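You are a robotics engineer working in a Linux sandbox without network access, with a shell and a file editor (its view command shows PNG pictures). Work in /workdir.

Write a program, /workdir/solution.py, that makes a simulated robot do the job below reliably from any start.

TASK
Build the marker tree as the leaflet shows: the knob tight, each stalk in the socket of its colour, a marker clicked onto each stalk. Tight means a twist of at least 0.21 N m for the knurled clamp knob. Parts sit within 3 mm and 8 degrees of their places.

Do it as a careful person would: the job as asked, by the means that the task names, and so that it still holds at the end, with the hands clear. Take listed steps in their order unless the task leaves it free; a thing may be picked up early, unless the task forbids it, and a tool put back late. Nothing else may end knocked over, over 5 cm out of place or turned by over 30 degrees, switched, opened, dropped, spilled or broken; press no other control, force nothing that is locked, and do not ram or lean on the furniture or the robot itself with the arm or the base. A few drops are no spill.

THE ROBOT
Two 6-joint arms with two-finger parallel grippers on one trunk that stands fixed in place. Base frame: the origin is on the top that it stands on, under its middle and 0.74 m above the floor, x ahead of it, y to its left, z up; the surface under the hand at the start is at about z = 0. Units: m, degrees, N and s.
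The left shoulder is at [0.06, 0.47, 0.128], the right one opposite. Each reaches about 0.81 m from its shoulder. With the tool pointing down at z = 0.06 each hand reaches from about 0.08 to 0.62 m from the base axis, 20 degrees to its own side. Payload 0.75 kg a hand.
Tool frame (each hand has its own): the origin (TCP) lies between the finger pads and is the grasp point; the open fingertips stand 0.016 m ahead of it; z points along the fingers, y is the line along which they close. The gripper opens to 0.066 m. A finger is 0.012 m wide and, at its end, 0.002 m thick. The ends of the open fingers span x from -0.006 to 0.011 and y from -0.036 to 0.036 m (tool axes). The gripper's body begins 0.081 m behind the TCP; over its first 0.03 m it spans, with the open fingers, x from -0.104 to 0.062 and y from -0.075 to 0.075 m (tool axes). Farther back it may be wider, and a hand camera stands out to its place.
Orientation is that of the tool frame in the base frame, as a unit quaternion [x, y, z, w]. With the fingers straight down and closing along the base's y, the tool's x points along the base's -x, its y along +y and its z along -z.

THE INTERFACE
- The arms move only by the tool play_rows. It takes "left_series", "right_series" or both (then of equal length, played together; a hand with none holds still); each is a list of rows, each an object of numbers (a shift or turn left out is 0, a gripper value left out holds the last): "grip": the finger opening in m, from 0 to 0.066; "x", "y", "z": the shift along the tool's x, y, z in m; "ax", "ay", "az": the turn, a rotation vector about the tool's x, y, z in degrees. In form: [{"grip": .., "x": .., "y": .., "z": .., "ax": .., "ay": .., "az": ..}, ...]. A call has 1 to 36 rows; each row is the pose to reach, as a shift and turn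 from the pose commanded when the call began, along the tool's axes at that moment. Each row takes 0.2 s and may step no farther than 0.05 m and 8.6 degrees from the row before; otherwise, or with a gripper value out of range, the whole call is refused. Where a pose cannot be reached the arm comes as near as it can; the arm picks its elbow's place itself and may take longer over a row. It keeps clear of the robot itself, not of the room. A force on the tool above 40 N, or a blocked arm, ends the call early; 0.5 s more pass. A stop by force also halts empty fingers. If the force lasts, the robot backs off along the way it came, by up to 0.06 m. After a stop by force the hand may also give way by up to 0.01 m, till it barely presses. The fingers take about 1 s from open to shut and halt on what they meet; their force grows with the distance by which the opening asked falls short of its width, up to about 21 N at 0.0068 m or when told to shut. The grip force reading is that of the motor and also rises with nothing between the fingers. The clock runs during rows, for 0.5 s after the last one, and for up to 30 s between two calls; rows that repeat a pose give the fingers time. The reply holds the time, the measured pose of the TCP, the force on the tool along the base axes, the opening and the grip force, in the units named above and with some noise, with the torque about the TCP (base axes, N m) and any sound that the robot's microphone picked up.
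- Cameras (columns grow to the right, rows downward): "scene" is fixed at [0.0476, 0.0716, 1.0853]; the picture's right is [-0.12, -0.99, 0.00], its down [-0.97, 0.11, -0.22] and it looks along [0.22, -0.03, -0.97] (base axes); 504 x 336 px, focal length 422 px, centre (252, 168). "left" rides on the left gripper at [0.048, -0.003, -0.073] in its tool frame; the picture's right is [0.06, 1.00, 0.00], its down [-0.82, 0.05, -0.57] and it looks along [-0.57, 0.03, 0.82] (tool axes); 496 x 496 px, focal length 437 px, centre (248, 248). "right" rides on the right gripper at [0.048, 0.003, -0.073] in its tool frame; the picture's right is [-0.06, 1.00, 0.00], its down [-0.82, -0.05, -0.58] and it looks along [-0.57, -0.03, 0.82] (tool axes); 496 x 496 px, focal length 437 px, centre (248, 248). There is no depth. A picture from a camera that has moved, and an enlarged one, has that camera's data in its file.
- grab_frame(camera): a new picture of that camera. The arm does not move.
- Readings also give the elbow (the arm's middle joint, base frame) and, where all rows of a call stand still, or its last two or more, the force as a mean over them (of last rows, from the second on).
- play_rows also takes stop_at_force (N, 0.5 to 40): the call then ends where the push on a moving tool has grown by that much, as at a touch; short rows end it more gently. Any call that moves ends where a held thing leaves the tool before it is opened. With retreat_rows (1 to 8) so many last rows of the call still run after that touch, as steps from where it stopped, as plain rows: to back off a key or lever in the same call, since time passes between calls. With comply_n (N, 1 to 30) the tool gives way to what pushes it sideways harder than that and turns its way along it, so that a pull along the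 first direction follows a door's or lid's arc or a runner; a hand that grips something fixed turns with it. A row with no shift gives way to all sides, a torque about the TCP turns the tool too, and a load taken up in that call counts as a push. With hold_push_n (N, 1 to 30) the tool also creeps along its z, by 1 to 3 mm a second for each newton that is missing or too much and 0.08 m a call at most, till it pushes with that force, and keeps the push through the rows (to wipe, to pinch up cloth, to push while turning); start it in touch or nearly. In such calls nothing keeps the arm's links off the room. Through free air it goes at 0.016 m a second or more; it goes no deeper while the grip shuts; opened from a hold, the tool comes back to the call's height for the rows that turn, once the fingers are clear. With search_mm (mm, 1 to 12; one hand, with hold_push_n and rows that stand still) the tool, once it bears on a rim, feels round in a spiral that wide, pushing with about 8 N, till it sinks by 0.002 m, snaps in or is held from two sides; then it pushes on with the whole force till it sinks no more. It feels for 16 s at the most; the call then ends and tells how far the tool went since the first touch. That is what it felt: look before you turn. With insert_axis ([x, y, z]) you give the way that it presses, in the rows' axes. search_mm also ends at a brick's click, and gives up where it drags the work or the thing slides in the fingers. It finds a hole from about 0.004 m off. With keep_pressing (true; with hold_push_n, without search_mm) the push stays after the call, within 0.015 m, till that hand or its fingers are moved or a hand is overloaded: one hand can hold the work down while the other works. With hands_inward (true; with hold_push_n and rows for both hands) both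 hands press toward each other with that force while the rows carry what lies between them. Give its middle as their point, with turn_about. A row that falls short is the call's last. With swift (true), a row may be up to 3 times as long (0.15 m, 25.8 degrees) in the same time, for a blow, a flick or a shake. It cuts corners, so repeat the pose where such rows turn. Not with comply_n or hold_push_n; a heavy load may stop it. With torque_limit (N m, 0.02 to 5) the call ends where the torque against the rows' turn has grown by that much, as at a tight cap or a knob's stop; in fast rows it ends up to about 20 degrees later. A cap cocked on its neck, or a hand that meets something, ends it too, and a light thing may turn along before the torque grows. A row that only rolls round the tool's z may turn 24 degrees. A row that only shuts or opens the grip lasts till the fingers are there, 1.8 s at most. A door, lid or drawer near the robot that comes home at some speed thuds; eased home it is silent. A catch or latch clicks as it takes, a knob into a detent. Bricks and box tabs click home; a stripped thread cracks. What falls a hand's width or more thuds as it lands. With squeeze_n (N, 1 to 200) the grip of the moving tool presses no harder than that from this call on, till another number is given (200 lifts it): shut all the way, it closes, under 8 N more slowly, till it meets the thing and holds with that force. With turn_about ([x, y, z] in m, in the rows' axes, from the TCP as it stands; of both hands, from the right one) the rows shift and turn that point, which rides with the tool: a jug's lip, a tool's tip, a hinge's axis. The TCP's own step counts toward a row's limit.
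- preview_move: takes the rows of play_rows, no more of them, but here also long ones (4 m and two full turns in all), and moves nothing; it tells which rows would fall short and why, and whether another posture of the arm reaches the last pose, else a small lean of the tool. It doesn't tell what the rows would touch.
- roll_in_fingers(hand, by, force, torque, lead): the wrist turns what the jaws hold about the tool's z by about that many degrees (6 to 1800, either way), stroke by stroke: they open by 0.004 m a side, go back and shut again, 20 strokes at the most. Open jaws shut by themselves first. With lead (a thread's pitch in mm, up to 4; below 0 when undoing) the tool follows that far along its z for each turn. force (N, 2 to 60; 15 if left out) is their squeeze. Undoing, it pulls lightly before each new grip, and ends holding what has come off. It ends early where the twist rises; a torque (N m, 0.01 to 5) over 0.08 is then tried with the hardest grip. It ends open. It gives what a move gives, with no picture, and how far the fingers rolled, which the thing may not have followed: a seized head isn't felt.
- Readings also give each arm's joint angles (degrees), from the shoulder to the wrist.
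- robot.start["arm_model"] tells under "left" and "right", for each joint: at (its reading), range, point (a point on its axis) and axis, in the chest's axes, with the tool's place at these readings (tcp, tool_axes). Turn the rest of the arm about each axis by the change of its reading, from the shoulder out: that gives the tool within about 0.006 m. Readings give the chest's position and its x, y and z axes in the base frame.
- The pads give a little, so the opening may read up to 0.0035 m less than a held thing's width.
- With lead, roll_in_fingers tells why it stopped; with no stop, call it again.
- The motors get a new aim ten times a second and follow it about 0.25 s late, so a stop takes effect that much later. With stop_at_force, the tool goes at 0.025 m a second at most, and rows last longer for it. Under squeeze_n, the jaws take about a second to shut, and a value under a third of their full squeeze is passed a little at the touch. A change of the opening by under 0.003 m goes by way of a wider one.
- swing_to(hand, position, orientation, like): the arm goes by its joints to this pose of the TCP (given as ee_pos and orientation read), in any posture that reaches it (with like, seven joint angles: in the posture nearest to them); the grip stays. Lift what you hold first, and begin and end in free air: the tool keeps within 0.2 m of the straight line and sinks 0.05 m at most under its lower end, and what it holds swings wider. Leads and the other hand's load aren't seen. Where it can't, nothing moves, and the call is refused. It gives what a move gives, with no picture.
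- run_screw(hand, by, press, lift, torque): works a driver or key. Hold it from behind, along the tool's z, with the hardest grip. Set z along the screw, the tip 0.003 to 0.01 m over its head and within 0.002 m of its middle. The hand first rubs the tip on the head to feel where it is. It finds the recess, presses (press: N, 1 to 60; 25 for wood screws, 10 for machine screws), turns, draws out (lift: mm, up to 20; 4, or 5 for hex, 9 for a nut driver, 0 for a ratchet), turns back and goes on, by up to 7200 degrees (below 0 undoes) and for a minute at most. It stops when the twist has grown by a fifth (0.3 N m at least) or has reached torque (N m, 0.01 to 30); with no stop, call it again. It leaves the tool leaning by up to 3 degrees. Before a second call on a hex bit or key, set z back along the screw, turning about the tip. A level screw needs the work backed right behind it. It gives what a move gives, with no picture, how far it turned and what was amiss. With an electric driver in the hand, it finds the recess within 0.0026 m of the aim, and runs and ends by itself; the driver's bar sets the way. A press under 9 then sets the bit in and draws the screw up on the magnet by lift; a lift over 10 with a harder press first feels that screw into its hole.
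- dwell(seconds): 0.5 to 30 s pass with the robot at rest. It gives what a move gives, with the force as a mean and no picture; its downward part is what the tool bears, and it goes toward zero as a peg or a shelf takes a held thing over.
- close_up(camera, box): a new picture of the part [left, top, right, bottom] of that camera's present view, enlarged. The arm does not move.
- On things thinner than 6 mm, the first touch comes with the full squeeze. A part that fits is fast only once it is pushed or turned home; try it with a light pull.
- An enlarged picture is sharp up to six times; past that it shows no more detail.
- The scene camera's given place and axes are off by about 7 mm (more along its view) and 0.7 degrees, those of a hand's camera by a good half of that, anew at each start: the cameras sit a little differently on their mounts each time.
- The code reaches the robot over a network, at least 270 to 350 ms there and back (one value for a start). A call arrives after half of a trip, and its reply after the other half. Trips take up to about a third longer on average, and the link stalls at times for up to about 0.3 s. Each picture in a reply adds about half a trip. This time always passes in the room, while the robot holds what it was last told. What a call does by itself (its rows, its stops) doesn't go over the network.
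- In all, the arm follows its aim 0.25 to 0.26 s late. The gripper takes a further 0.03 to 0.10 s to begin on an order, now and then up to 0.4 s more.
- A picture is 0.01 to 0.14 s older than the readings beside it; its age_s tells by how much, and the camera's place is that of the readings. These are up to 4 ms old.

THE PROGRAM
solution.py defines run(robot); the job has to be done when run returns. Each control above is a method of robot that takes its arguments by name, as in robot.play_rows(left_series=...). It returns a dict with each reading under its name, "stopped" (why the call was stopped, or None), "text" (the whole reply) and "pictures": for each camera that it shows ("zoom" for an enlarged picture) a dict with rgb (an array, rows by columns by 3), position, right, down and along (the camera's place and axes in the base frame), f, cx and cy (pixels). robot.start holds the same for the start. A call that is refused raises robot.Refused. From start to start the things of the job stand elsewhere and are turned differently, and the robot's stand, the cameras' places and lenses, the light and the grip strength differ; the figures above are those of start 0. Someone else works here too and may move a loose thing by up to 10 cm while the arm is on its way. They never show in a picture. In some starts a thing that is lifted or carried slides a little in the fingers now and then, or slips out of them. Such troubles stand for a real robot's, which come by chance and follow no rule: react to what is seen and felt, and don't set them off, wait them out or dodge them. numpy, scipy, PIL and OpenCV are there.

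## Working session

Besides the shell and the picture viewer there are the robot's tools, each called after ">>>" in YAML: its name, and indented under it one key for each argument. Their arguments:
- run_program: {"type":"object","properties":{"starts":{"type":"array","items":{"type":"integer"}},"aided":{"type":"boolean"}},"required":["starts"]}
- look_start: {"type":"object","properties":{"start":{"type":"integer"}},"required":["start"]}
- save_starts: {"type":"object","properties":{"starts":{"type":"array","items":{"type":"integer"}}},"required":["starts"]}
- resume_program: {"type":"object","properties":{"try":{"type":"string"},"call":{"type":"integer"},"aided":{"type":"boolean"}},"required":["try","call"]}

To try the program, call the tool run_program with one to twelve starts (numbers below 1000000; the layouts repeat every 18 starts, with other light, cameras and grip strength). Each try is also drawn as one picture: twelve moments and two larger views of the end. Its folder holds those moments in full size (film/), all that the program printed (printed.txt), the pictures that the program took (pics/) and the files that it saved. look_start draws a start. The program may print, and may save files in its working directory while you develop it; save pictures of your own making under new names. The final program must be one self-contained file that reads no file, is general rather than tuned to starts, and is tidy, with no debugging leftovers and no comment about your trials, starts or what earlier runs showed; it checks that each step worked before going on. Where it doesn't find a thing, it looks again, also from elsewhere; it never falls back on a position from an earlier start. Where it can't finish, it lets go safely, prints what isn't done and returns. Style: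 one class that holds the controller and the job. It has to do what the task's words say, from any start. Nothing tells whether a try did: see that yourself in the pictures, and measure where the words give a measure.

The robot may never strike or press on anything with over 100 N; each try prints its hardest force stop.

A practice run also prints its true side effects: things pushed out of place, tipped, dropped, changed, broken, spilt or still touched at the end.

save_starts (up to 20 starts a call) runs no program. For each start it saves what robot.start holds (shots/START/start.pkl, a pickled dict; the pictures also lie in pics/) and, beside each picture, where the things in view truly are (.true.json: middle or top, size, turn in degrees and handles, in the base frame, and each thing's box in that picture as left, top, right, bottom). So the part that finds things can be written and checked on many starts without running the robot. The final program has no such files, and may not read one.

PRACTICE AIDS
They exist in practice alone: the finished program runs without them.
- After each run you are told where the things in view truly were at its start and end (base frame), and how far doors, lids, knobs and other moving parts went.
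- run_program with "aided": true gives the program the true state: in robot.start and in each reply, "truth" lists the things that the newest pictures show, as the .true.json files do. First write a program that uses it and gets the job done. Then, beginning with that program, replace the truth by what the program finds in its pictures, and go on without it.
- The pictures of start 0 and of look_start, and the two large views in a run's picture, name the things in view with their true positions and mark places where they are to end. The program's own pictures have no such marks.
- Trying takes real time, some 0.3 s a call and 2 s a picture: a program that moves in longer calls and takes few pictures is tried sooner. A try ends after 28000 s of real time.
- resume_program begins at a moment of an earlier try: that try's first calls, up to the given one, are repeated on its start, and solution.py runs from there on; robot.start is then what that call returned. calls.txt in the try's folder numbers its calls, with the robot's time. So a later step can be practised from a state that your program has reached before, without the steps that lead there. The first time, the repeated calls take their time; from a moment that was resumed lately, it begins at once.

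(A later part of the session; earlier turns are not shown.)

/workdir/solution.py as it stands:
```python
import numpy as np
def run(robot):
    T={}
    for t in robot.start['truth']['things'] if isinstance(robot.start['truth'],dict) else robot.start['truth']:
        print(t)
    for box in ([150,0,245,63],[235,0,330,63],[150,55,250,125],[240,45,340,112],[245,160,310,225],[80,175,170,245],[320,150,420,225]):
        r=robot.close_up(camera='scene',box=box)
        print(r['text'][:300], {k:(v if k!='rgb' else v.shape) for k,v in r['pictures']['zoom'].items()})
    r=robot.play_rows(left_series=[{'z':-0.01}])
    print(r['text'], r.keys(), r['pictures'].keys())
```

>>> run_program:
  starts: [13]
  aided: true

```text
start 13: the program ran to its end; ended at 4 s after 8 calls; force stops 0; side effects: none; picture: runs/002_start13/film.png
truly, at the start (base frame, m): marker foot middle [0.199, 0.024, 0.038], turned 9.0 degrees; marker cross middle [0.248, 0.407, 0.011], turned -105.0 degrees; thick washer middle [0.329, 0.25, 0.005], turned 51.0 degrees; marker stalk middle [0.185, -0.224, 0.04], turned -91.0 degrees; marker stalk middle [0.185, -0.12, 0.07], turned -91.0 degrees; marker stalk middle [0.184, -0.276, 0.06], turned -91.0 degrees; marker stalk middle [0.185, -0.172, 0.05], turned -91.0 degrees; knurled clamp knob middle [0.309, 0.027, 0.008], turned 166.0 degrees; reflecting marker middle [0.302, -0.159, 0.016], turned -165.0 degrees; reflecting marker middle [0.4, -0.174, 0.016], turned 39.0 degrees; reflecting marker middle [0.22, -0.377, 0.016], turned -174.0 degrees; reflecting marker middle [0.353, -0.173, 0.016], turned -92.0 degrees; marker rack middle [0.152, -0.198, 0.01], turned -91.0 degrees; pencil middle [0.595, 0.525, 0.004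], turned -78.0 degrees; tape measure middle [0.575, -0.425, 0.033], turned -70.0 degrees
truly, at the end (base frame, m): marker foot middle [0.199, 0.024, 0.038], turned 9.0 degrees; marker cross middle [0.248, 0.407, 0.011], turned -105.0 degrees; thick washer middle [0.329, 0.25, 0.005], turned 51.0 degrees; marker stalk middle [0.185, -0.224, 0.04], turned -91.0 degrees; marker stalk middle [0.185, -0.12, 0.07], turned -91.0 degrees; marker stalk middle [0.184, -0.276, 0.06], turned -91.0 degrees; marker stalk middle [0.185, -0.172, 0.05], turned -91.0 degrees; knurled clamp knob middle [0.309, 0.027, 0.008], turned 166.0 degrees; reflecting marker middle [0.302, -0.159, 0.016], turned -165.0 degrees; reflecting marker middle [0.4, -0.174, 0.016], turned 39.0 degrees; reflecting marker middle [0.22, -0.377, 0.016], turned -174.0 degrees; reflecting marker middle [0.353, -0.173, 0.016], turned -92.0 degrees; marker rack middle [0.152, -0.198, 0.01], turned -91.0 degrees; pencil middle [0.595, 0.525, 0.004], turned -78.0 degrees; tape measure middle [0.575, -0.425, 0.033], turned -70.0 degrees
 'cy': 542.4, 'age_s': 0.056, 'rgb': (336, 504, 3)}
5.01 times; it has an f, cx and cy of its own {'position': array([-0.0466,  0.1589,  1.0701]), 'right': array([-0.2373, -0.9714,  0.    ]), 'down': array([-0.9243,  0.2257, -0.3079]), 'along': array([ 0.2991, -0.073 , -0.9514]), 'f': 2164.7, 'cx': 61.4, 'cy': 616.8, 'age_s': 0.087, 'rgb': (336, 504, 3)}
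5.17 times; it has an f, cx and cy of its own {'position': array([-0.0466,  0.1589,  1.0701]), 'right': array([-0.2373, -0.9714,  0.    ]), 'down': array([-0.9243,  0.2257, -0.3079]), 'along': array([ 0.2991, -0.073 , -0.9514]), 'f': 2231.3, 'cx': 120.2, 'cy': 41.4, 'age_s': 0.06, 'rgb': (336, 504, 3)}
4.80 times; it has an f, cx and cy of its own {'position': array([-0.0466,  0.1589,  1.0701]), 'right': array([-0.2373, -0.9714,  0.    ]), 'down': array([-0.9243,  0.2257, -0.3079]), 'along': array([ 0.2991, -0.073 , -0.9514]), 'f': 2071.9, 'cx': 861.6, 'cy': -33.6, 'age_s': 0.091, 'rgb': (336, 504, 3)}
4.48 times; it has an f, cx and cy of its own {'position': array([-0.0466,  0.1589,  1.0701]), 'right': array([-0.2373, -0.9714,  0.    ]), 'down': array([-0.9243,  0.2257, -0.3079]), 'along': array([ 0.2991, -0.073 , -0.9514]), 'f': 1933.8, 'cx': -276.6, 'cy': 80.6, 'age_s': 0.064, 'rgb': (336, 504, 3)}
t: 4.1
left_ee_pos: [0.3943, 0.4691, 0.2865]
left_orientation: [0.0, 1.0, 0.003, -0.01]
left_force: [-4.4, 0.7, -4.1]
left_ft_torque: [-0.06, -0.06, -0.08]
left_gripper_width: 0.0661
left_grip_force: 0.0
left_joint angles: [0.3, -3.0, 0.0, 82.3, -0.3, 101.9, 0.3]
left_elbow: [0.1041, 0.4702, 0.4311]
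right_ee_pos: [0.2902, -0.3006, 0.2855]
right_orientation: [0.001, 1.0, -0.005, -0.01]
right_force: [-2.0, -1.1, -1.8]
right_ft_torque: [0.08, -0.07, -0.01]
right_gripper_width: 0.0661
right_grip_force: 0.1
right_joint angles: [36.2, -12.2, 0.0, 92.4, 0.1, 101.1, 36.4]
right_elbow: [0.056, -0.4731, 0.4341]
left joints allow a turn about the tool's z of: [170.0, -170.0]
chest position: [-0.0001, -0.0001, 0.1282]
chest axes: [[1.0, 0.0, 0.0], [0.0, 1.0, 0.0], [0.0, 0.0, 1.0]] dict_keys(['stopped', 'text', 't', 'left_ee_pos', 'left_orientation', 'left_force', 'left_ft_torque', 'left_gripper_width', 'left_grip_force', 'left_joint angles', 'left_elbow', 'right_ee_pos', 'right_orientation', 'right_force', 'right_ft_torque', 'right_gripper_width', 'right_grip_force', 'right_joint angles', 'right_elbow', "left joints allow a turn about the tool's z of", 'chest position', 'chest axes', 'truth', 'pictures']) dict_keys([])
```

```bash
cd /workdir; ls -R runs | head -60; cat runs/002_start13/printed.txt | cut -c1-400 | head -20; cat runs/002_start13/calls.txt; python3 -c "
from PIL import Image
import glob
f=sorted(glob.glob('runs/002_start13/pics/*zoom*.png'))
W=Image.new('RGB',(504*2,336*2))
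for i in range(4): W.paste(Image.open(f[i]),((i%2)*504,(i//2)*336))
W.save('v/a.png')
W=Image.new('RGB',(504*3,336))
for i in range(3): W.paste(Image.open(f[4+i]),(i*504,0))
W.save('v/b.png')
"
```

```text
runs:
002_start13

runs/002_start13:
calls.txt
film
film.png
pics
printed.txt
solution.py

runs/002_start13/film:
00_0s.png
01_0s.png
02_0s.png
03_0s.png
04_0s.png
05_0s.png
06_4s.png
07_4s.png
08_4s.png
09_4s.png
10_4s.png
11_4s.png

runs/002_start13/pics:
000_left.json
000_left.png
000_right.json
000_right.png
000_scene.json
000_scene.png
001_zoom.json
001_zoom.png
002_zoom.json
002_zoom.png
003_zoom.json
003_zoom.png
004_zoom.json
004_zoom.png
005_zoom.json
005_zoom.png
006_zoom.json
006_zoom.png
007_zoom.json
007_zoom.png
{'name': 'marker foot', 'centre': [0.199, 0.024, 0.038], 'size': [0.12, 0.12, 0.076], 'yaw': 9.0, 'tilt': 0, 'foot_top_z': [0.0, 0.076]}
{'name': 'marker cross', 'centre': [0.248, 0.407, 0.011], 'size': [0.179, 0.134, 0.022], 'yaw': -105.0, 'tilt': 0, 'foot_top_z': [0.0, 0.022]}
{'name': 'thick washer', 'centre': [0.329, 0.25, 0.005], 'size': [0.028, 0.027, 0.009], 'yaw': 51.0, 'tilt': 0, 'foot_top_z': [0.0, 0.009]}
{'name': 'marker stalk', 'centre': [0.185, -0.224, 0.04], 'size': [0.015, 0.015, 0.068], 'yaw': -91.0, 'tilt': 0, 'foot_top_z': [0.006, 0.075]}
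{'name': 'marker stalk', 'centre': [0.185, -0.12, 0.07], 'size': [0.015, 0.015, 0.128], 'yaw': -91.0, 'tilt': 0, 'foot_top_z': [0.006, 0.135]}
{'name': 'marker stalk', 'centre': [0.184, -0.276, 0.06], 'size': [0.015, 0.015, 0.109], 'yaw': -91.0, 'tilt': 0, 'foot_top_z': [0.006, 0.115]}
{'name': 'marker stalk', 'centre': [0.185, -0.172, 0.05], 'size': [0.015, 0.015, 0.089], 'yaw': -91.0, 'tilt': 0, 'foot_top_z': [0.006, 0.095]}
{'name': 'knurled clamp knob', 'centre': [0.309, 0.027, 0.008], 'size': [0.03, 0.03, 0.016], 'yaw': 166.0, 'tilt': 0, 'foot_top_z': [0.0, 0.016]}
{'name': 'reflecting marker', 'centre': [0.302, -0.159, 0.016], 'size': [0.025, 0.025, 0.033], 'yaw': -165.0, 'tilt': 0, 'foot_top_z': [0.0, 0.033]}
{'name': 'reflecting marker', 'centre': [0.4, -0.174, 0.016], 'size': [0.025, 0.025, 0.033], 'yaw': 39.0, 'tilt': 0, 'foot_top_z': [0.0, 0.033]}
{'name': 'reflecting marker', 'centre': [0.22, -0.377, 0.016], 'size': [0.025, 0.025, 0.033], 'yaw': -174.0, 'tilt': 0, 'foot_top_z': [0.0, 0.033]}
{'name': 'reflecting marker', 'centre': [0.353, -0.173, 0.016], 'size': [0.025, 0.025, 0.033], 'yaw': -92.0, 'tilt': 0, 'foot_top_z': [0.0, 0.033]}
{'name': 'marker rack', 'centre': [0.152, -0.198, 0.01], 'size': [0.204, 0.1, 0.02], 'yaw': -91.0, 'tilt': 0, 'foot_top_z': [0.0, 0.02]}
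{'name': 'pencil', 'centre': [0.595, 0.525, 0.004], 'size': [0.172, 0.008, 0.008], 'yaw': -78.0, 'tilt': 0, 'foot_top_z': [0.0, 0.008]}
{'name': 'tape measure', 'centre': [0.575, -0.425, 0.033], 'size': [0.072, 0.032, 0.067], 'yaw': -70.0, 'tilt': 1, 'foot_top_z': [0.0, 0.067]}
5.30 times; it has an f, cx and cy of its own {'position': array([-0.0466,  0.1589,  1.0701]), 'right': array([-0.2373, -0.9714,  0.    ]), 'down': array([-0.9243,  0.2257, -0.3079]), 'along': array([ 0.2991, -0.073 , -0.9514]), 'f': 2290.0, 'cx': 541.1, 'cy': 891.3, 'age_s': 0.045, 'rgb': (336, 504, 3)}
5.30 times; it has an f, cx and cy of its own {'position': array([-0.0466,  0.1589,  1.0701]), 'right': array([-0.2373, -0.9714,  0.    ]), 'down': array([-0.9243,  0.2257, -0.3079]), 'along': array([ 0.2991, -0.073 , -0.9514]), 'f': 2290.0, 'cx': 90.2, 'cy': 891.3, 'age_s': 0.073, 'rgb': (336, 504, 3)}
4.80 times; it has an f, cx and cy of its own {'position': array([-0.0466,  0.1589,  1.0701]), 'right': array([-0.2373, -0.9714,  0.    ]), 'down': array([-0.9243,  0.2257, -0.3079]), 'along': array([ 0.2991, -0.073 , -0.9514]), 'f': 2071.9, 'cx': 501.6, 'cy': 542.4, 'age_s': 0.056, 'rgb': (336, 504, 3)}
5.01 times; it has an f, cx and cy of its own {'position': array([-0.0466,  0.1589,  1.0701]), 'right': array([-0.2373, -0.9714,  0.    ]), 'down': array([-0.9243,  0.2257, -0.3079]), 'along': array([ 0.2991, -0.073 , -0.9514]), 'f': 2164.7, 'cx': 61.4, 'cy': 616.8, 'age_s': 0.087, 'rgb': (336, 504, 3)}
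5.17 times; it has an f, cx and cy of its own {'position': array([-0.0466,  0.1589,  1.0701]), 'right': array([-0.2373, -0.9714,  0.    ]), 'down': array([-0.9243,  0.2257, -0.3079]), 'along': array([ 0.2991, -0.073 , -0.9514]), 'f': 2231.3, 'cx': 120.2, 'cy': 41.4, 'age_s': 0.06, 'rgb': (336, 504, 3)}
1 0.2 s close_up
2 0.7 s close_up
3 1.2 s close_up
4 1.6 s close_up
5 2.1 s close_up
6 2.5 s close_up
7 2.9 s close_up
8 4.1 s play_rows
```

View /workdir/v/a.png

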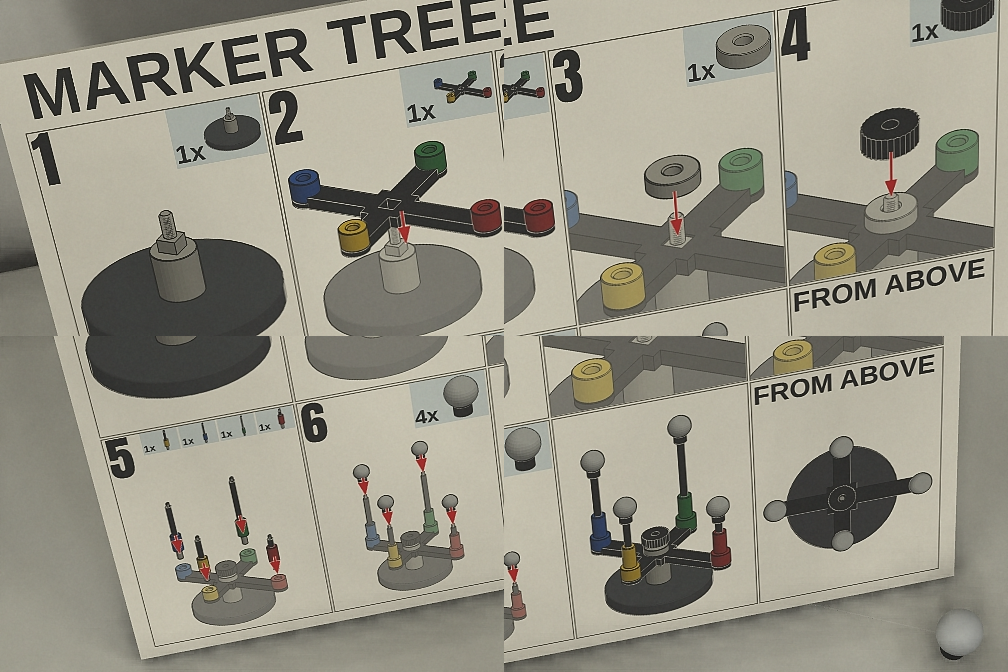

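View /workdir/v/b.png

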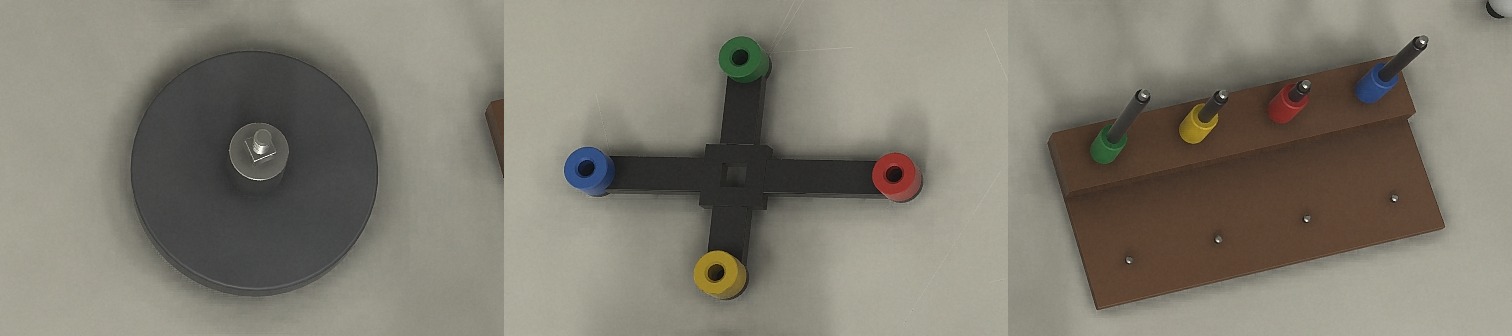

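```bash
cd /workdir; mkdir -p dev; cat > dev/lib0.py <<'EOF'
import numpy as np, pickle, time
from scipy.spatial.transform import Rotation as Rot
np.set_printoptions(precision=4, suppress=True, linewidth=160)
def down(yaw=0., tilt=0.):
    R0=np.diag([-1.,1,-1])
    return Rot.from_euler('z',yaw,degrees=True).as_matrix()@Rot.from_euler('y',-tilt,degrees=True).as_matrix()@R0
class Dev:
    def __init__(s,robot):
        s.robot=robot; s.r=robot.start; s.log=[]; s.keep('start',{},s.r)
    def keep(s,name,kw,r):
        s.log.append((name,kw,r))
    def save(s):
        pickle.dump(s.log,open('log.pkl','wb'))
    def call(s,name,**kw):
        r=getattr(s.robot,name)(**kw)
        s.keep(name,kw,r)
        if 'left_ee_pos' in r: s.r=r
        return r
    def pose(s,h):
        return np.array(s.r[h+'_ee_pos']),Rot.from_quat(s.r[h+'_orientation']).as_matrix()
    def extra(s,r):
        return ' | '.join(l for l in r['text'].split('\n') if not l.startswith(('left_','right_','chest','t:','left joints','right joints')))
    def show(s,h,tag=''):
        r=s.r
        print(len(s.log)-1,tag,'t',r['t'],h,r[h+'_ee_pos'],'F',r[h+'_force'],'T',r[h+'_ft_torque'],'w',r[h+'_gripper_width'],r[h+'_grip_force'],'q',r[h+'_joint angles'],r['stopped'] or '',s.extra(r))
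    def rel(s,h,d=(0,0,0),rv=(0,0,0),speed=0.03,aspeed=6,grip=None,hold=0,**kw):
        p,R=s.pose(h)
        d=R.T@np.array(d,float); rv=R.T@np.array(rv,float)
        n=int(max(1,np.ceil(np.linalg.norm(d)/speed),np.ceil(np.linalg.norm(rv)/aspeed)))
        rows=[]
        for i in list(range(1,n+1))+[n]*hold:
            row=dict(zip(('x','y','z','ax','ay','az'),map(float,np.r_[d,rv]*i/n)))
            if grip is not None: row['grip']=grip
            rows.append(row)
        return s.call('play_rows',**{h+'_series':rows},**kw)
    def go(s,h,p,R=None,n=1,**kw):
        for i in range(n):
            p0,R0=s.pose(h)
            rv=Rot.from_matrix(R@R0.T).as_rotvec(degrees=True) if R is not None else (0,0,0)
            r=s.rel(h,np.array(p)-p0,rv,**kw)
        return r
    def swing(s,h,p,R):
        return s.call('swing_to',hand=h,position=list(map(float,p)),orientation=list(map(float,Rot.from_matrix(R).as_quat())))
    def grab(s,c):
        return s.call('grab_frame',camera=c)
    def zoom(s,c,box):
        return s.call('close_up',camera=c,box=[int(b) for b in box])
    def truth(s,name,r=None):
        r=r or s.robot.start
        return [t for t in r['truth'] if t['name']==name]
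def project(pic,P):
    d=np.array(P)-pic['position']
    z=d@pic['along']
    return np.stack([pic['cx']+pic['f']*(d@pic['right'])/z,pic['cy']+pic['f']*(d@pic['down'])/z],-1)
def run(robot):
    d=Dev(robot)
    try: job(d)
    finally: d.save()
EOF
cat > dev/e1.py <<'EOF'
def job(d):
    foot=np.array(d.truth('marker foot')[0]['centre']); cross=np.array(d.truth('marker cross')[0]['centre'])
    h='left'
    d.swing(h,[cross[0],cross[1],0.12],down(-20)); d.show(h,'swing')
    d.call('dwell',seconds=1); d.show(h,'dwell')
    r=d.grab(h); print(r['text']); print(r.keys()); print(r.get('truth'))
    for ax in range(3):
        for sg in (1,)*6+(-1,)*10+(1,)*4:
            v=np.zeros(3); v[ax]=0.001*sg
            d.rel(h,v); d.show(h,f'step {ax} {sg}')
    d.grab(h)
    d.go(h,[cross[0],cross[1],0.06],down(-20)); d.show(h); d.grab(h)
    d.rel(h,grip=0.0,hold=5); d.show(h); d.grab(h)
    d.rel(h,grip=0.03,hold=5); d.show(h); d.grab(h)
    d.rel(h,grip=0.066,hold=5); d.show(h)
    d.go(h,[cross[0],cross[1],0.15],down(-20)); d.show(h)
    d.swing(h,[foot[0],foot[1],0.12],down(-70)); d.show(h,'swing'); d.grab(h)
    d.swing(h,[foot[0]-0.01,foot[1]+0.03,0.10],down(-70,30)); d.show(h,'swing'); d.grab(h)
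    d.zoom(h,[170,170,330,330])
    d.zoom('scene',[150,40,400,206])
    d.grab('scene')
EOF
cat dev/lib0.py dev/e1.py > solution.py
```

```text
(no output)
```

>>> run_program:
  starts: [13]
  aided: true

```text
start 13: the program ran to its end; ended at 83 s after 79 calls; force stops 0; side effects: none; picture: runs/003_start13/film.png
truly, at the start (base frame, m): marker foot middle [0.199, 0.024, 0.038], turned 9.0 degrees; marker cross middle [0.248, 0.407, 0.011], turned -105.0 degrees; thick washer middle [0.329, 0.25, 0.005], turned 51.0 degrees; marker stalk middle [0.185, -0.224, 0.04], turned -91.0 degrees; marker stalk middle [0.185, -0.12, 0.07], turned -91.0 degrees; marker stalk middle [0.184, -0.276, 0.06], turned -91.0 degrees; marker stalk middle [0.185, -0.172, 0.05], turned -91.0 degrees; knurled clamp knob middle [0.309, 0.027, 0.008], turned 166.0 degrees; reflecting marker middle [0.302, -0.159, 0.016], turned -165.0 degrees; reflecting marker middle [0.4, -0.174, 0.016], turned 39.0 degrees; reflecting marker middle [0.22, -0.377, 0.016], turned -174.0 degrees; reflecting marker middle [0.353, -0.173, 0.016], turned -92.0 degrees; marker rack middle [0.152, -0.198, 0.01], turned -91.0 degrees; pencil middle [0.595, 0.525, 0.004], turned -78.0 degrees; tape measure middle [0.575, -0.425, 0.033], turned -70.0 degrees
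truly, at the end (base frame, m): marker foot middle [0.199, 0.024, 0.038], turned 9.0 degrees; marker cross middle [0.248, 0.407, 0.011], turned -105.0 degrees; thick washer middle [0.329, 0.25, 0.005], turned 51.0 degrees; marker stalk middle [0.185, -0.224, 0.04], turned -91.0 degrees; marker stalk middle [0.185, -0.12, 0.07], turned -91.0 degrees; marker stalk middle [0.184, -0.276, 0.06], turned -91.0 degrees; marker stalk middle [0.185, -0.172, 0.05], turned -91.0 degrees; knurled clamp knob middle [0.309, 0.027, 0.008], turned 166.0 degrees; reflecting marker middle [0.302, -0.159, 0.016], turned -165.0 degrees; reflecting marker middle [0.4, -0.174, 0.016], turned 39.0 degrees; reflecting marker middle [0.22, -0.377, 0.016], turned -174.0 degrees; reflecting marker middle [0.353, -0.173, 0.016], turned -92.0 degrees; marker rack middle [0.152, -0.198, 0.01], turned -91.0 degrees; leaflet middle [0.541, 0.022, 0.133], turned -92.0 degrees; tape measure middle [0.575, -0.425, 0.033], turned -70.0 degrees
 -1 t 55.7 left [0.2473, 0.4068, 0.1197] F [0.5, -0.9, 2.7] T [0.01, 0.11, 0.02] w 0.0661 0.0 q [18.9, -26.9, 0.0, 137.0, -0.3, 70.3, -0.9]  
55 step 2 -1 t 56.7 left [0.2473, 0.4068, 0.1189] F [-0.6, -0.1, 2.2] T [-0.01, 0.09, 0.0] w 0.0661 0.0 q [18.9, -26.9, 0.0, 137.2, -0.3, 70.0, -0.9]  
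56 step 2 -1 t 57.7 left [0.2471, 0.4069, 0.1181] F [0.2, -0.7, 2.0] T [0.01, 0.1, 0.06] w 0.0661 0.1 q [18.9, -26.9, 0.0, 137.3, -0.3, 69.9, -0.9]  
57 step 2 -1 t 58.7 left [0.247, 0.4069, 0.1179] F [0.8, -0.5, 2.8] T [0.01, 0.01, 0.02] w 0.0661 0.1 q [18.9, -26.9, 0.0, 137.4, -0.3, 69.9, -0.9]  
58 step 2 -1 t 59.7 left [0.2468, 0.407, 0.1161] F [1.3, -0.3, 3.1] T [0.04, 0.07, -0.01] w 0.0661 0.0 q [18.9, -26.9, 0.0, 137.7, -0.3, 69.5, -0.9]  
59 step 2 -1 t 60.7 left [0.2465, 0.4071, 0.1153] F [0.5, 0.2, 2.8] T [-0.01, 0.11, 0.02] w 0.0661 0.2 q [18.9, -26.9, 0.0, 137.9, -0.3, 69.3, -0.9]  
60 step 2 1 t 61.8 left [0.246, 0.4073, 0.1152] F [-0.1, 0.2, 0.5] T [-0.08, -0.07, 0.02] w 0.0661 0.1 q [18.9, -26.8, 0.0, 137.9, -0.3, 69.4, -0.9]  
61 step 2 1 t 62.8 left [0.2453, 0.4074, 0.1152] F [-0.8, 0.1, 0.5] T [-0.02, -0.11, -0.03] w 0.0661 0.1 q [18.9, -26.8, 0.0, 137.9, -0.3, 69.6, -0.9]  
62 step 2 1 t 63.8 left [0.2448, 0.4076, 0.1152] F [-2.0, -0.2, -1.8] T [-0.03, -0.1, 0.04] w 0.0661 0.0 q [18.9, -26.8, 0.0, 137.9, -0.3, 69.8, -0.9]  
63 step 2 1 t 64.8 left [0.2443, 0.408, 0.1154] F [0.1, -0.1, -2.2] T [-0.03, -0.08, 0.06] w 0.0661 0.1 q [18.9, -26.8, 0.0, 137.9, -0.3, 70.0, -0.9]  
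65  t 66.5 left [0.2509, 0.4052, 0.066] F [-0.1, -0.7, 2.3] T [0.07, 0.02, 0.02] w 0.0661 0.0 q [18.5, -20.9, 0.0, 144.0, 0.3, 56.4, -1.7]  
67  t 69.7 left [0.2506, 0.4059, 0.0641] F [0.4, -2.0, 1.2] T [0.0, 0.08, 0.05] w 0.0 25.8 q [18.4, -20.7, 0.0, 144.3, 0.3, 56.0, -1.9]  
69  t 72.6 left [0.2504, 0.4061, 0.0639] F [0.8, -0.9, 1.0] T [-0.01, 0.0, 0.06] w 0.03 0.1 q [18.4, -20.7, 0.0, 144.4, 0.3, 56.0, -1.9]  
71  t 75.5 left [0.2502, 0.4062, 0.0637] F [0.2, 0.0, 1.1] T [-0.02, 0.01, 0.09] w 0.0661 0.1 q [18.4, -20.7, 0.0, 144.4, 0.3, 56.0, -1.9]  
72  t 76.9 left [0.2461, 0.4071, 0.1435] F [-0.1, -1.8, -2.9] T [0.0, -0.03, 0.03] w 0.0661 0.0 q [18.3, -28.4, 0.0, 133.2, 0.3, 76.1, -1.9]  
73 swing t 79.0 left [0.1982, 0.0285, 0.1121] F [-2.3, 7.5, -0.3] T [-0.05, -0.06, -0.08] w 0.0661 0.1 q [72.6, 23.7, 0.0, 79.3, 0.1, 78.4, 2.5]  
75 swing t 81.4 left [0.1908, 0.0568, 0.088] F [2.2, -6.4, -1.8] T [0.11, -0.03, -0.03] w 0.0661 0.1 q [73.3, 4.8, 0.0, 117.0, -3.5, 30.2, 6.1]
```

```bash
cd /workdir; ls runs/*/ | tail -12; cut -c1-260 $(ls -d runs/* | tail -1)/printed.txt | sed -e 's/ T \[[^]]*\]//' -e 's/w 0.066[0-9]* [0-9.-]*//'
```

```text
pics
printed.txt
solution.py

runs/003_start13/:
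calls.txt
film
film.png
log.pkl
pics
printed.txt
solution.py
1 swing t 1.9 left [0.2475, 0.408, 0.1175] F [5.0, -0.7, 0.6]  q [18.5, -26.4, 0.0, 137.1, -0.2, 70.2, -1.0]  
2 dwell t 3.7 left [0.2472, 0.4083, 0.1169] F [5.2, -0.2, 1.0]  q [18.5, -26.4, 0.0, 137.3, -0.2, 70.0, -1.0]  
taken
dict_keys(['stopped', 'text', 'taken', 'truth', 'pictures'])
[{'name': 'marker foot', 'centre': [0.199, 0.024, 0.038], 'size': [0.12, 0.12, 0.076], 'yaw': 9.0, 'tilt': 0, 'foot_top_z': [0.0, 0.076]}, {'name': 'marker cross', 'centre': [0.248, 0.407, 0.011], 'size': [0.179, 0.134, 0.022], 'yaw': -105.0, 'tilt': 0, 'foot_
4 step 0 1 t 5.2 left [0.2471, 0.4083, 0.1168] F [2.6, 0.0, 1.4]  q [18.5, -26.5, 0.0, 137.3, -0.2, 70.0, -1.0]  
5 step 0 1 t 6.2 left [0.2473, 0.4082, 0.1167] F [0.6, -0.3, 0.2]  q [18.5, -26.5, 0.0, 137.3, -0.2, 69.9, -1.0]  
6 step 0 1 t 7.2 left [0.2475, 0.4082, 0.1166] F [-1.8, 0.0, 1.3]  q [18.5, -26.4, 0.0, 137.3, -0.2, 69.9, -1.0]  
7 step 0 1 t 8.3 left [0.2476, 0.4082, 0.1166] F [-2.7, 0.5, 1.3]  q [18.5, -26.4, 0.0, 137.3, -0.2, 69.9, -1.0]  
8 step 0 1 t 9.3 left [0.2475, 0.4078, 0.1158] F [-3.4, 1.0, -2.0]  q [18.5, -26.2, 0.0, 137.3, -0.2, 69.9, -1.1]  
9 step 0 1 t 10.3 left [0.248, 0.4079, 0.115] F [-4.6, 0.7, -1.3]  q [18.5, -26.0, 0.0, 137.2, -0.2, 69.8, -1.1]  
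10 step 0 -1 t 11.3 left [0.2482, 0.4079, 0.1152] F [-2.9, 0.7, -1.8]  q [18.5, -26.0, 0.0, 137.2, -0.2, 69.8, -1.1]  
11 step 0 -1 t 12.3 left [0.2483, 0.4079, 0.1153] F [-2.4, 0.4, -1.2]  q [18.5, -26.0, 0.0, 137.2, -0.2, 69.8, -1.1]  
12 step 0 -1 t 13.3 left [0.2482, 0.4079, 0.1154] F [1.2, -1.3, -1.4]  q [18.5, -26.0, 0.0, 137.2, -0.2, 69.9, -1.1]  
13 step 0 -1 t 14.3 left [0.2481, 0.4078, 0.1161] F [4.1, -0.2, 0.6]  q [18.5, -26.0, 0.0, 137.2, -0.2, 69.9, -1.1]  
14 step 0 -1 t 15.3 left [0.2479, 0.4078, 0.1166] F [4.7, -0.9, 0.1]  q [18.5, -26.3, 0.0, 137.2, -0.2, 69.9, -1.1]  
15 step 0 -1 t 16.3 left [0.2476, 0.4079, 0.1175] F [4.8, -1.2, 0.0]  q [18.5, -26.5, 0.0, 137.2, -0.2, 70.1, -1.1]  
16 step 0 -1 t 17.3 left [0.2469, 0.4081, 0.1177] F [5.0, -1.2, 0.2]  q [18.6, -26.7, 0.0, 137.3, -0.2, 70.1, -1.1]  
17 step 0 -1 t 18.4 left [0.2462, 0.4083, 0.1177] F [5.5, -0.4, 0.8]  q [18.6, -26.8, 0.0, 137.4, -0.2, 70.1, -1.1]  
18 step 0 -1 t 19.4 left [0.2457, 0.4084, 0.1179] F [4.7, -0.1, 1.2]  q [18.6, -27.0, 0.0, 137.5, -0.2, 70.2, -1.1]  
19 step 0 -1 t 20.4 left [0.2449, 0.4078, 0.1177] F [4.6, -0.1, -0.2]  q [18.8, -27.2, 0.0, 137.6, -0.2, 70.3, -1.0]  
20 step 0 1 t 21.4 left [0.2446, 0.4079, 0.1177] F [4.1, -1.1, -0.2]  q [18.8, -27.2, 0.0, 137.6, -0.2, 70.3, -1.0]  
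21 step 0 1 t 22.4 left [0.2445, 0.4079, 0.1176] F [0.9, 1.6, -0.6]  q [18.8, -27.2, 0.0, 137.6, -0.2, 70.3, -1.0]  
22 step 0 1 t 23.4 left [0.2445, 0.4079, 0.1176] F [-0.1, 1.7, 0.7]  q [18.9, -27.2, 0.0, 137.6, -0.2, 70.3, -1.0]  
23 step 0 1 t 24.4 left [0.2452, 0.4077, 0.1171] F [-2.1, -0.1, 1.0]  q [18.8, -27.1, 0.0, 137.6, -0.2, 70.0, -1.0]  
24 step 1 1 t 25.4 left [0.2452, 0.4077, 0.1171] F [-2.8, -1.1, 0.8]  q [18.8, -27.1, 0.0, 137.6, -0.2, 70.1, -1.0]  
25 step 1 1 t 26.4 left [0.2456, 0.4085, 0.1171] F [-1.8, -0.6, -0.3]  q [18.5, -27.1, 0.0, 137.6, -0.2, 70.1, -1.3]  
26 step 1 1 t 27.4 left [0.2457, 0.4095, 0.1171] F [-1.5, -0.3, 0.3]  q [18.2, -27.1, 0.0, 137.6, -0.2, 70.1, -1.6]  
27 step 1 1 t 28.4 left [0.246, 0.4104, 0.1173] F [1.2, -2.2, -0.1]  q [18.0, -27.1, 0.0, 137.6, -0.2, 70.1, -1.9]  
28 step 1 1 t 29.4 left [0.246, 0.4104, 0.1172] F [0.8, -1.4, -1.4]  q [18.0, -27.1, 0.0, 137.6, -0.2, 70.1, -1.9]  
29 step 1 1 t 30.4 left [0.2462, 0.4115, 0.1169] F [1.4, -1.4, -0.1]  q [17.7, -27.1, 0.0, 137.6, -0.2, 70.1, -2.2]  
30 step 1 -1 t 31.5 left [0.2462, 0.4115, 0.1169] F [1.4, -1.1, -0.3]  q [17.7, -27.1, 0.0, 137.7, -0.2, 70.1, -2.2]  
31 step 1 -1 t 32.5 left [0.2462, 0.4115, 0.1168] F [1.6, -0.4, 0.6]  q [17.7, -27.1, 0.0, 137.7, -0.2, 70.1, -2.2]  
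32 step 1 -1 t 33.5 left [0.2461, 0.4115, 0.1168] F [1.9, 0.9, 0.0]  q [17.7, -27.1, 0.0, 137.7, -0.3, 70.1, -2.2]  
33 step 1 -1 t 34.5 left [0.2459, 0.4108, 0.1169] F [1.0, -0.1, 0.4]  q [17.9, -27.1, 0.0, 137.7, -0.3, 70.1, -2.0]  
34 step 1 -1 t 35.5 left [0.2454, 0.41, 0.1169] F [-0.8, 1.3, 0.1]  q [18.1, -27.1, 0.0, 137.7, -0.3, 70.1, -1.8]  
35 step 1 -1 t 36.5 left [0.2455, 0.4094, 0.1169] F [-1.1, 1.7, 0.5]  q [18.4, -27.1, 0.0, 137.7, -0.3, 70.1, -1.5]  
36 step 1 -1 t 37.6 left [0.245, 0.4086, 0.117] F [-0.7, 2.2, -0.5]  q [18.6, -27.1, 0.0, 137.7, -0.3, 70.1, -1.2]  
37 step 1 -1 t 38.6 left [0.2449, 0.4082, 0.1165] F [-2.5, 1.5, -0.7]  q [18.8, -26.9, 0.0, 137.7, -0.3, 70.1, -1.1]  
38 step 1 -1 t 39.6 left [0.2449, 0.4067, 0.1161] F [-2.7, 1.6, 0.4]  q [19.2, -26.8, 0.0, 137.7, -0.3, 70.0, -0.7]  
39 step 1 -1 t 40.6 left [0.245, 0.4067, 0.1161] F [-1.7, 2.0, -0.6]  q [19.2, -26.8, 0.0, 137.6, -0.3, 70.0, -0.7]  
40 step 1 1 t 41.6 left [0.245, 0.4066, 0.1162] F [0.2, 0.6, 0.6]  q [19.2, -26.8, 0.0, 137.6, -0.3, 70.0, -0.7]  
41 step 1 1 t 42.6 left [0.245, 0.4066, 0.1162] F [0.0, 1.2, 0.4]  q [19.2, -26.8, 0.0, 137.6, -0.3, 70.0, -0.7]  
42 step 1 1 t 43.6 left [0.245, 0.4066, 0.1162] F [-0.6, 0.1, 0.9]  q [19.2, -26.8, 0.0, 137.6, -0.3, 70.0, -0.7]  
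43 step 1 1 t 44.6 left [0.2449, 0.4068, 0.1162] F [-1.9, -0.9, -1.2]  q [19.1, -26.8, 0.0, 137.6, -0.3, 70.0, -0.7]  
44 step 2 1 t 45.6 left [0.2443, 0.407, 0.1166] F [-0.3, -1.1, -1.7]  q [19.1, -26.8, 0.0, 137.6, -0.3, 70.2, -0.8]  
45 step 2 1 t 46.6 left [0.2437, 0.4076, 0.1165] F [-1.3, -0.5, -2.5]  q [19.0, -26.8, 0.0, 137.6, -0.3, 70.5, -0.8]  
46 step 2 1 t 47.6 left [0.2438, 0.4076, 0.1167] F [-0.7, -1.6, -2.5]  q [19.0, -26.8, 0.0, 137.6, -0.3, 70.5, -0.8]  
47 step 2 1 t 48.7 left [0.2439, 0.4078, 0.1182] F [-0.3, -1.3, -3.7]  q [18.9, -26.8, 0.0, 137.3, -0.3, 70.9, -0.9]  
48 step 2 1 t 49.7 left [0.2439, 0.4079, 0.1187] F [0.7, -0.9, -3.0]  q [18.9, -26.9, 0.0, 137.2, -0.3, 71.1, -0.9]  
49 step 2 1 t 50.7 left [0.2437, 0.408, 0.1198] F [0.5, -1.0, -3.4]  q [18.9, -26.9, 0.0, 137.0, -0.3, 71.4, -0.9]  
50 step 2 -1 t 51.7 left [0.2441, 0.4079, 0.1201] F [1.5, -0.2, -0.6]  q [18.9, -26.9, 0.0, 137.0, -0.3, 71.3, -0.9]  
51 step 2 -1 t 52.7 left [0.2453, 0.4074, 0.1199] F [1.6, -1.3, -0.8]  q [18.9, -26.9, 0.0, 137.0, -0.3, 71.0, -0.9]  
52 step 2 -1 t 53.7 left [0.2459, 0.4074, 0.1199] F [1.9, -1.1, 0.5]  q [18.9, -26.9, 0.0, 137.0, -0.3, 70.8, -0.9]  
53 step 2 -1 t 54.7 left [0.2467, 0.4069, 0.12] F [1.7, -2.0, 0.5]  q [18.9, -26.9, 0.0, 137.0, -0.3, 70.6, -0.9]  
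54 step 2 -1 t 55.7 left [0.2473, 0.4068, 0.1197] F [0.5, -0.9, 2.7]  q [18.9, -26.9, 0.0, 137.0, -0.3, 70.3, -0.9]  
55 step 2 -1 t 56.7 left [0.2473, 0.4068, 0.1189] F [-0.6, -0.1, 2.2]  q [18.9, -26.9, 0.0, 137.2, -0.3, 70.0, -0.9]  
56 step 2 -1 t 57.7 left [0.2471, 0.4069, 0.1181] F [0.2, -0.7, 2.0]  q [18.9, -26.9, 0.0, 137.3, -0.3, 69.9, -0.9]  
57 step 2 -1 t 58.7 left [0.247, 0.4069, 0.1179] F [0.8, -0.5, 2.8]  q [18.9, -26.9, 0.0, 137.4, -0.3, 69.9, -0.9]  
58 step 2 -1 t 59.7 left [0.2468, 0.407, 0.1161] F [1.3, -0.3, 3.1]  q [18.9, -26.9, 0.0, 137.7, -0.3, 69.5, -0.9]  
59 step 2 -1 t 60.7 left [0.2465, 0.4071, 0.1153] F [0.5, 0.2, 2.8]  q [18.9, -26.9, 0.0, 137.9, -0.3, 69.3, -0.9]  
60 step 2 1 t 61.8 left [0.246, 0.4073, 0.1152] F [-0.1, 0.2, 0.5]  q [18.9, -26.8, 0.0, 137.9, -0.3, 69.4, -0.9]  
61 step 2 1 t 62.8 left [0.2453, 0.4074, 0.1152] F [-0.8, 0.1, 0.5]  q [18.9, -26.8, 0.0, 137.9, -0.3, 69.6, -0.9]  
62 step 2 1 t 63.8 left [0.2448, 0.4076, 0.1152] F [-2.0, -0.2, -1.8]  q [18.9, -26.8, 0.0, 137.9, -0.3, 69.8, -0.9]  
63 step 2 1 t 64.8 left [0.2443, 0.408, 0.1154] F [0.1, -0.1, -2.2]  q [18.9, -26.8, 0.0, 137.9, -0.3, 70.0, -0.9]  
65  t 66.5 left [0.2509, 0.4052, 0.066] F [-0.1, -0.7, 2.3]  q [18.5, -20.9, 0.0, 144.0, 0.3, 56.4, -1.7]  
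67  t 69.7 left [0.2506, 0.4059, 0.0641] F [0.4, -2.0, 1.2] w 0.0 25.8 q [18.4, -20.7, 0.0, 144.3, 0.3, 56.0, -1.9]  
69  t 72.6 left [0.2504, 0.4061, 0.0639] F [0.8, -0.9, 1.0] w 0.03 0.1 q [18.4, -20.7, 0.0, 144.4, 0.3, 56.0, -1.9]  
71  t 75.5 left [0.2502, 0.4062, 0.0637] F [0.2, 0.0, 1.1]  q [18.4, -20.7, 0.0, 144.4, 0.3, 56.0, -1.9]  
72  t 76.9 left [0.2461, 0.4071, 0.1435] F [-0.1, -1.8, -2.9]  q [18.3, -28.4, 0.0, 133.2, 0.3, 76.1, -1.9]  
73 swing t 79.0 left [0.1982, 0.0285, 0.1121] F [-2.3, 7.5, -0.3]  q [72.6, 23.7, 0.0, 79.3, 0.1, 78.4, 2.5]  
75 swing t 81.4 left [0.1908, 0.0568, 0.088] F [2.2, -6.4, -1.8]  q [73.3, 4.8, 0.0, 117.0, -3.5, 30.2, 6.1]  
```

```bash
cd /workdir; cat > dev/mont.py <<'EOF'
import sys,glob
from PIL import Image, ImageDraw
def mont(files,out,cols=3,size=496):
    rows=(len(files)+cols-1)//cols
    W=Image.new('RGB',(size*cols,size*rows))
    for i,f in enumerate(files):
        im=Image.open(f).convert('RGB') if isinstance(f,str) else Image.fromarray(f)
        k=size/max(im.size)
        if abs(k-1)>0.02: im=im.resize((int(im.size[0]*k),int(im.size[1]*k)),Image.LANCZOS)
        if isinstance(f,str): ImageDraw.Draw(im).text((3,3),f.split('/')[-1][:-4],fill=(255,255,0))
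        W.paste(im,((i%cols)*size,(i//cols)*size))
    W.save(out)
if __name__=='__main__':
    run=sys.argv[1]
    d=glob.glob(f'/workdir/runs/{int(run):03d}_*')[0]
    fs=sorted(glob.glob(d+'/pics/*.png'))
    fs=[f for f in fs if not f.split('/')[-1].startswith('000')]
    sel=sys.argv[2] if len(sys.argv)>2 else ':'
    if ':' in sel:
        a=[int(x) if x else None for x in sel.split(':')]; fs=fs[slice(*a)]
    else:
        ns=[int(x) for x in sel.split(',')]; fs=[f for n in ns for f in fs if int(f.split('/')[-1].split('_')[0])==n]
    cols=int(sys.argv[3]) if len(sys.argv)>3 else 3
    size=int(sys.argv[4]) if len(sys.argv)>4 else 496
    print(len(fs)); mont(fs,'/workdir/v/m.png',cols,size)
EOF
python3 dev/mont.py 3 1:
```

```text
9
```

View /workdir/v/m.png

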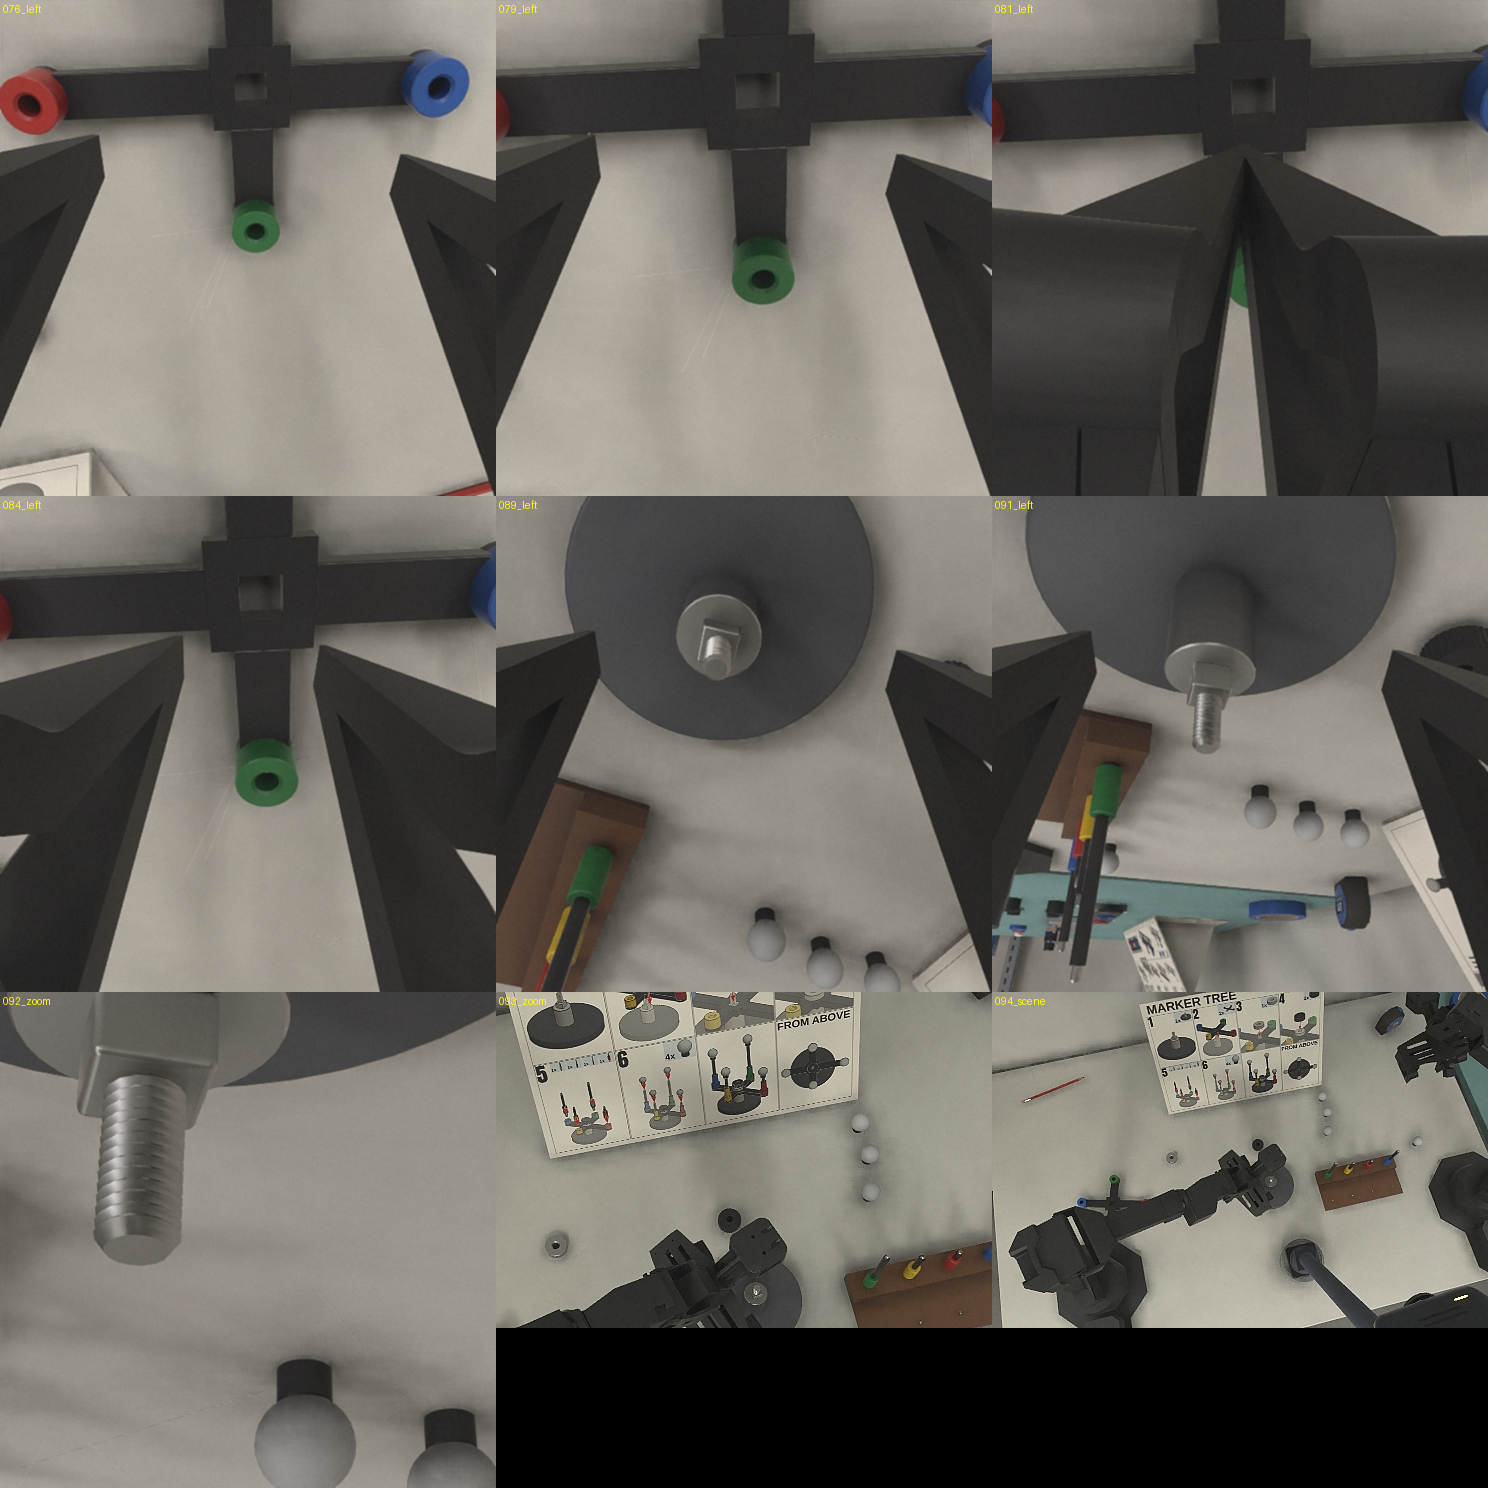

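```bash
cd /workdir; cat >> dev/lib0.py <<'EOF'
CAM=np.array([0.048,0,-0.073]); ALONG=np.array([-0.57,0,0.82]); ALONG/=np.linalg.norm(ALONG)
def look_pose(P,dist,yaw,tilt):
    R=down(yaw,tilt)
    return np.array(P)-R@(CAM+ALONG*dist),R
def bearing(h,P):
    return np.degrees(np.arctan2(P[1]-(0.47 if h=='left' else -0.47),P[0]-0.06))
EOF
cat > dev/e2.py <<'EOF'
def job(d):
    T=lambda n,i=0: np.array(d.truth(n)[i]['centre'])
    foot=T('marker foot'); cross=T('marker cross')
    def view(h,P,dist,dyaw,tilt,size=None):
        p,R=look_pose(P,dist,bearing(h,P)+dyaw,tilt)
        try: d.swing(h,p,R)
        except Exception as e: print('refused',p,e); return
        d.call('dwell',seconds=0.5)
        pic=d.grab(h)['pictures'][h]
        if size:
            u=project(pic,P); s=size/dist*437/2
            d.zoom(h,np.clip([u[0]-s,u[1]-s,u[0]+s,u[1]+s],0,496))
    h='left'
    for dy,t,ds in ((0,-20,.25),(0,0,.25),(40,-10,.25),(-40,-10,.25),(90,-10,.25),(-90,-10,.25),(0,-30,.35),(150,0,.28),(0,-10,.2)):
        view(h,cross,ds,dy,t)
    view(h,cross,.15,0,-20,0.07)
    view(h,T('thick washer'),.16,0,25,0.06)
    view(h,T('knurled clamp knob'),.18,0,25,0.06)
    for dy,t,ds in ((0,0,.25),(0,20,.25),(0,40,.22),(40,0,.25),(-40,0,.25),(90,0,.25),(-90,0,.25),(0,-15,.3),(0,0,.35)):
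        view(h,foot,ds,dy,t,0.15 if t==40 else None)
    d.swing(h,[0.3,0.45,0.25],down())
    h='right'
    for dy,t,ds in ((0,0,.28),(0,20,.28),(40,0,.28),(-40,0,.28),(90,0,.28),(-90,0,.28),(0,-15,.3),(0,0,.35)):
        view(h,foot,ds,dy,t)
    view(h,T('reflecting marker',2),.15,0,10,0.06)
    st=T('marker stalk',0)
    p,R=look_pose([0.185,-0.2,0.06],0.3,20,10)
    d.swing(h,p,R); d.grab(h); d.zoom(h,[100,100,400,400])
EOF
cat dev/lib0.py dev/e2.py > solution.py
```

```text
(no output)
```

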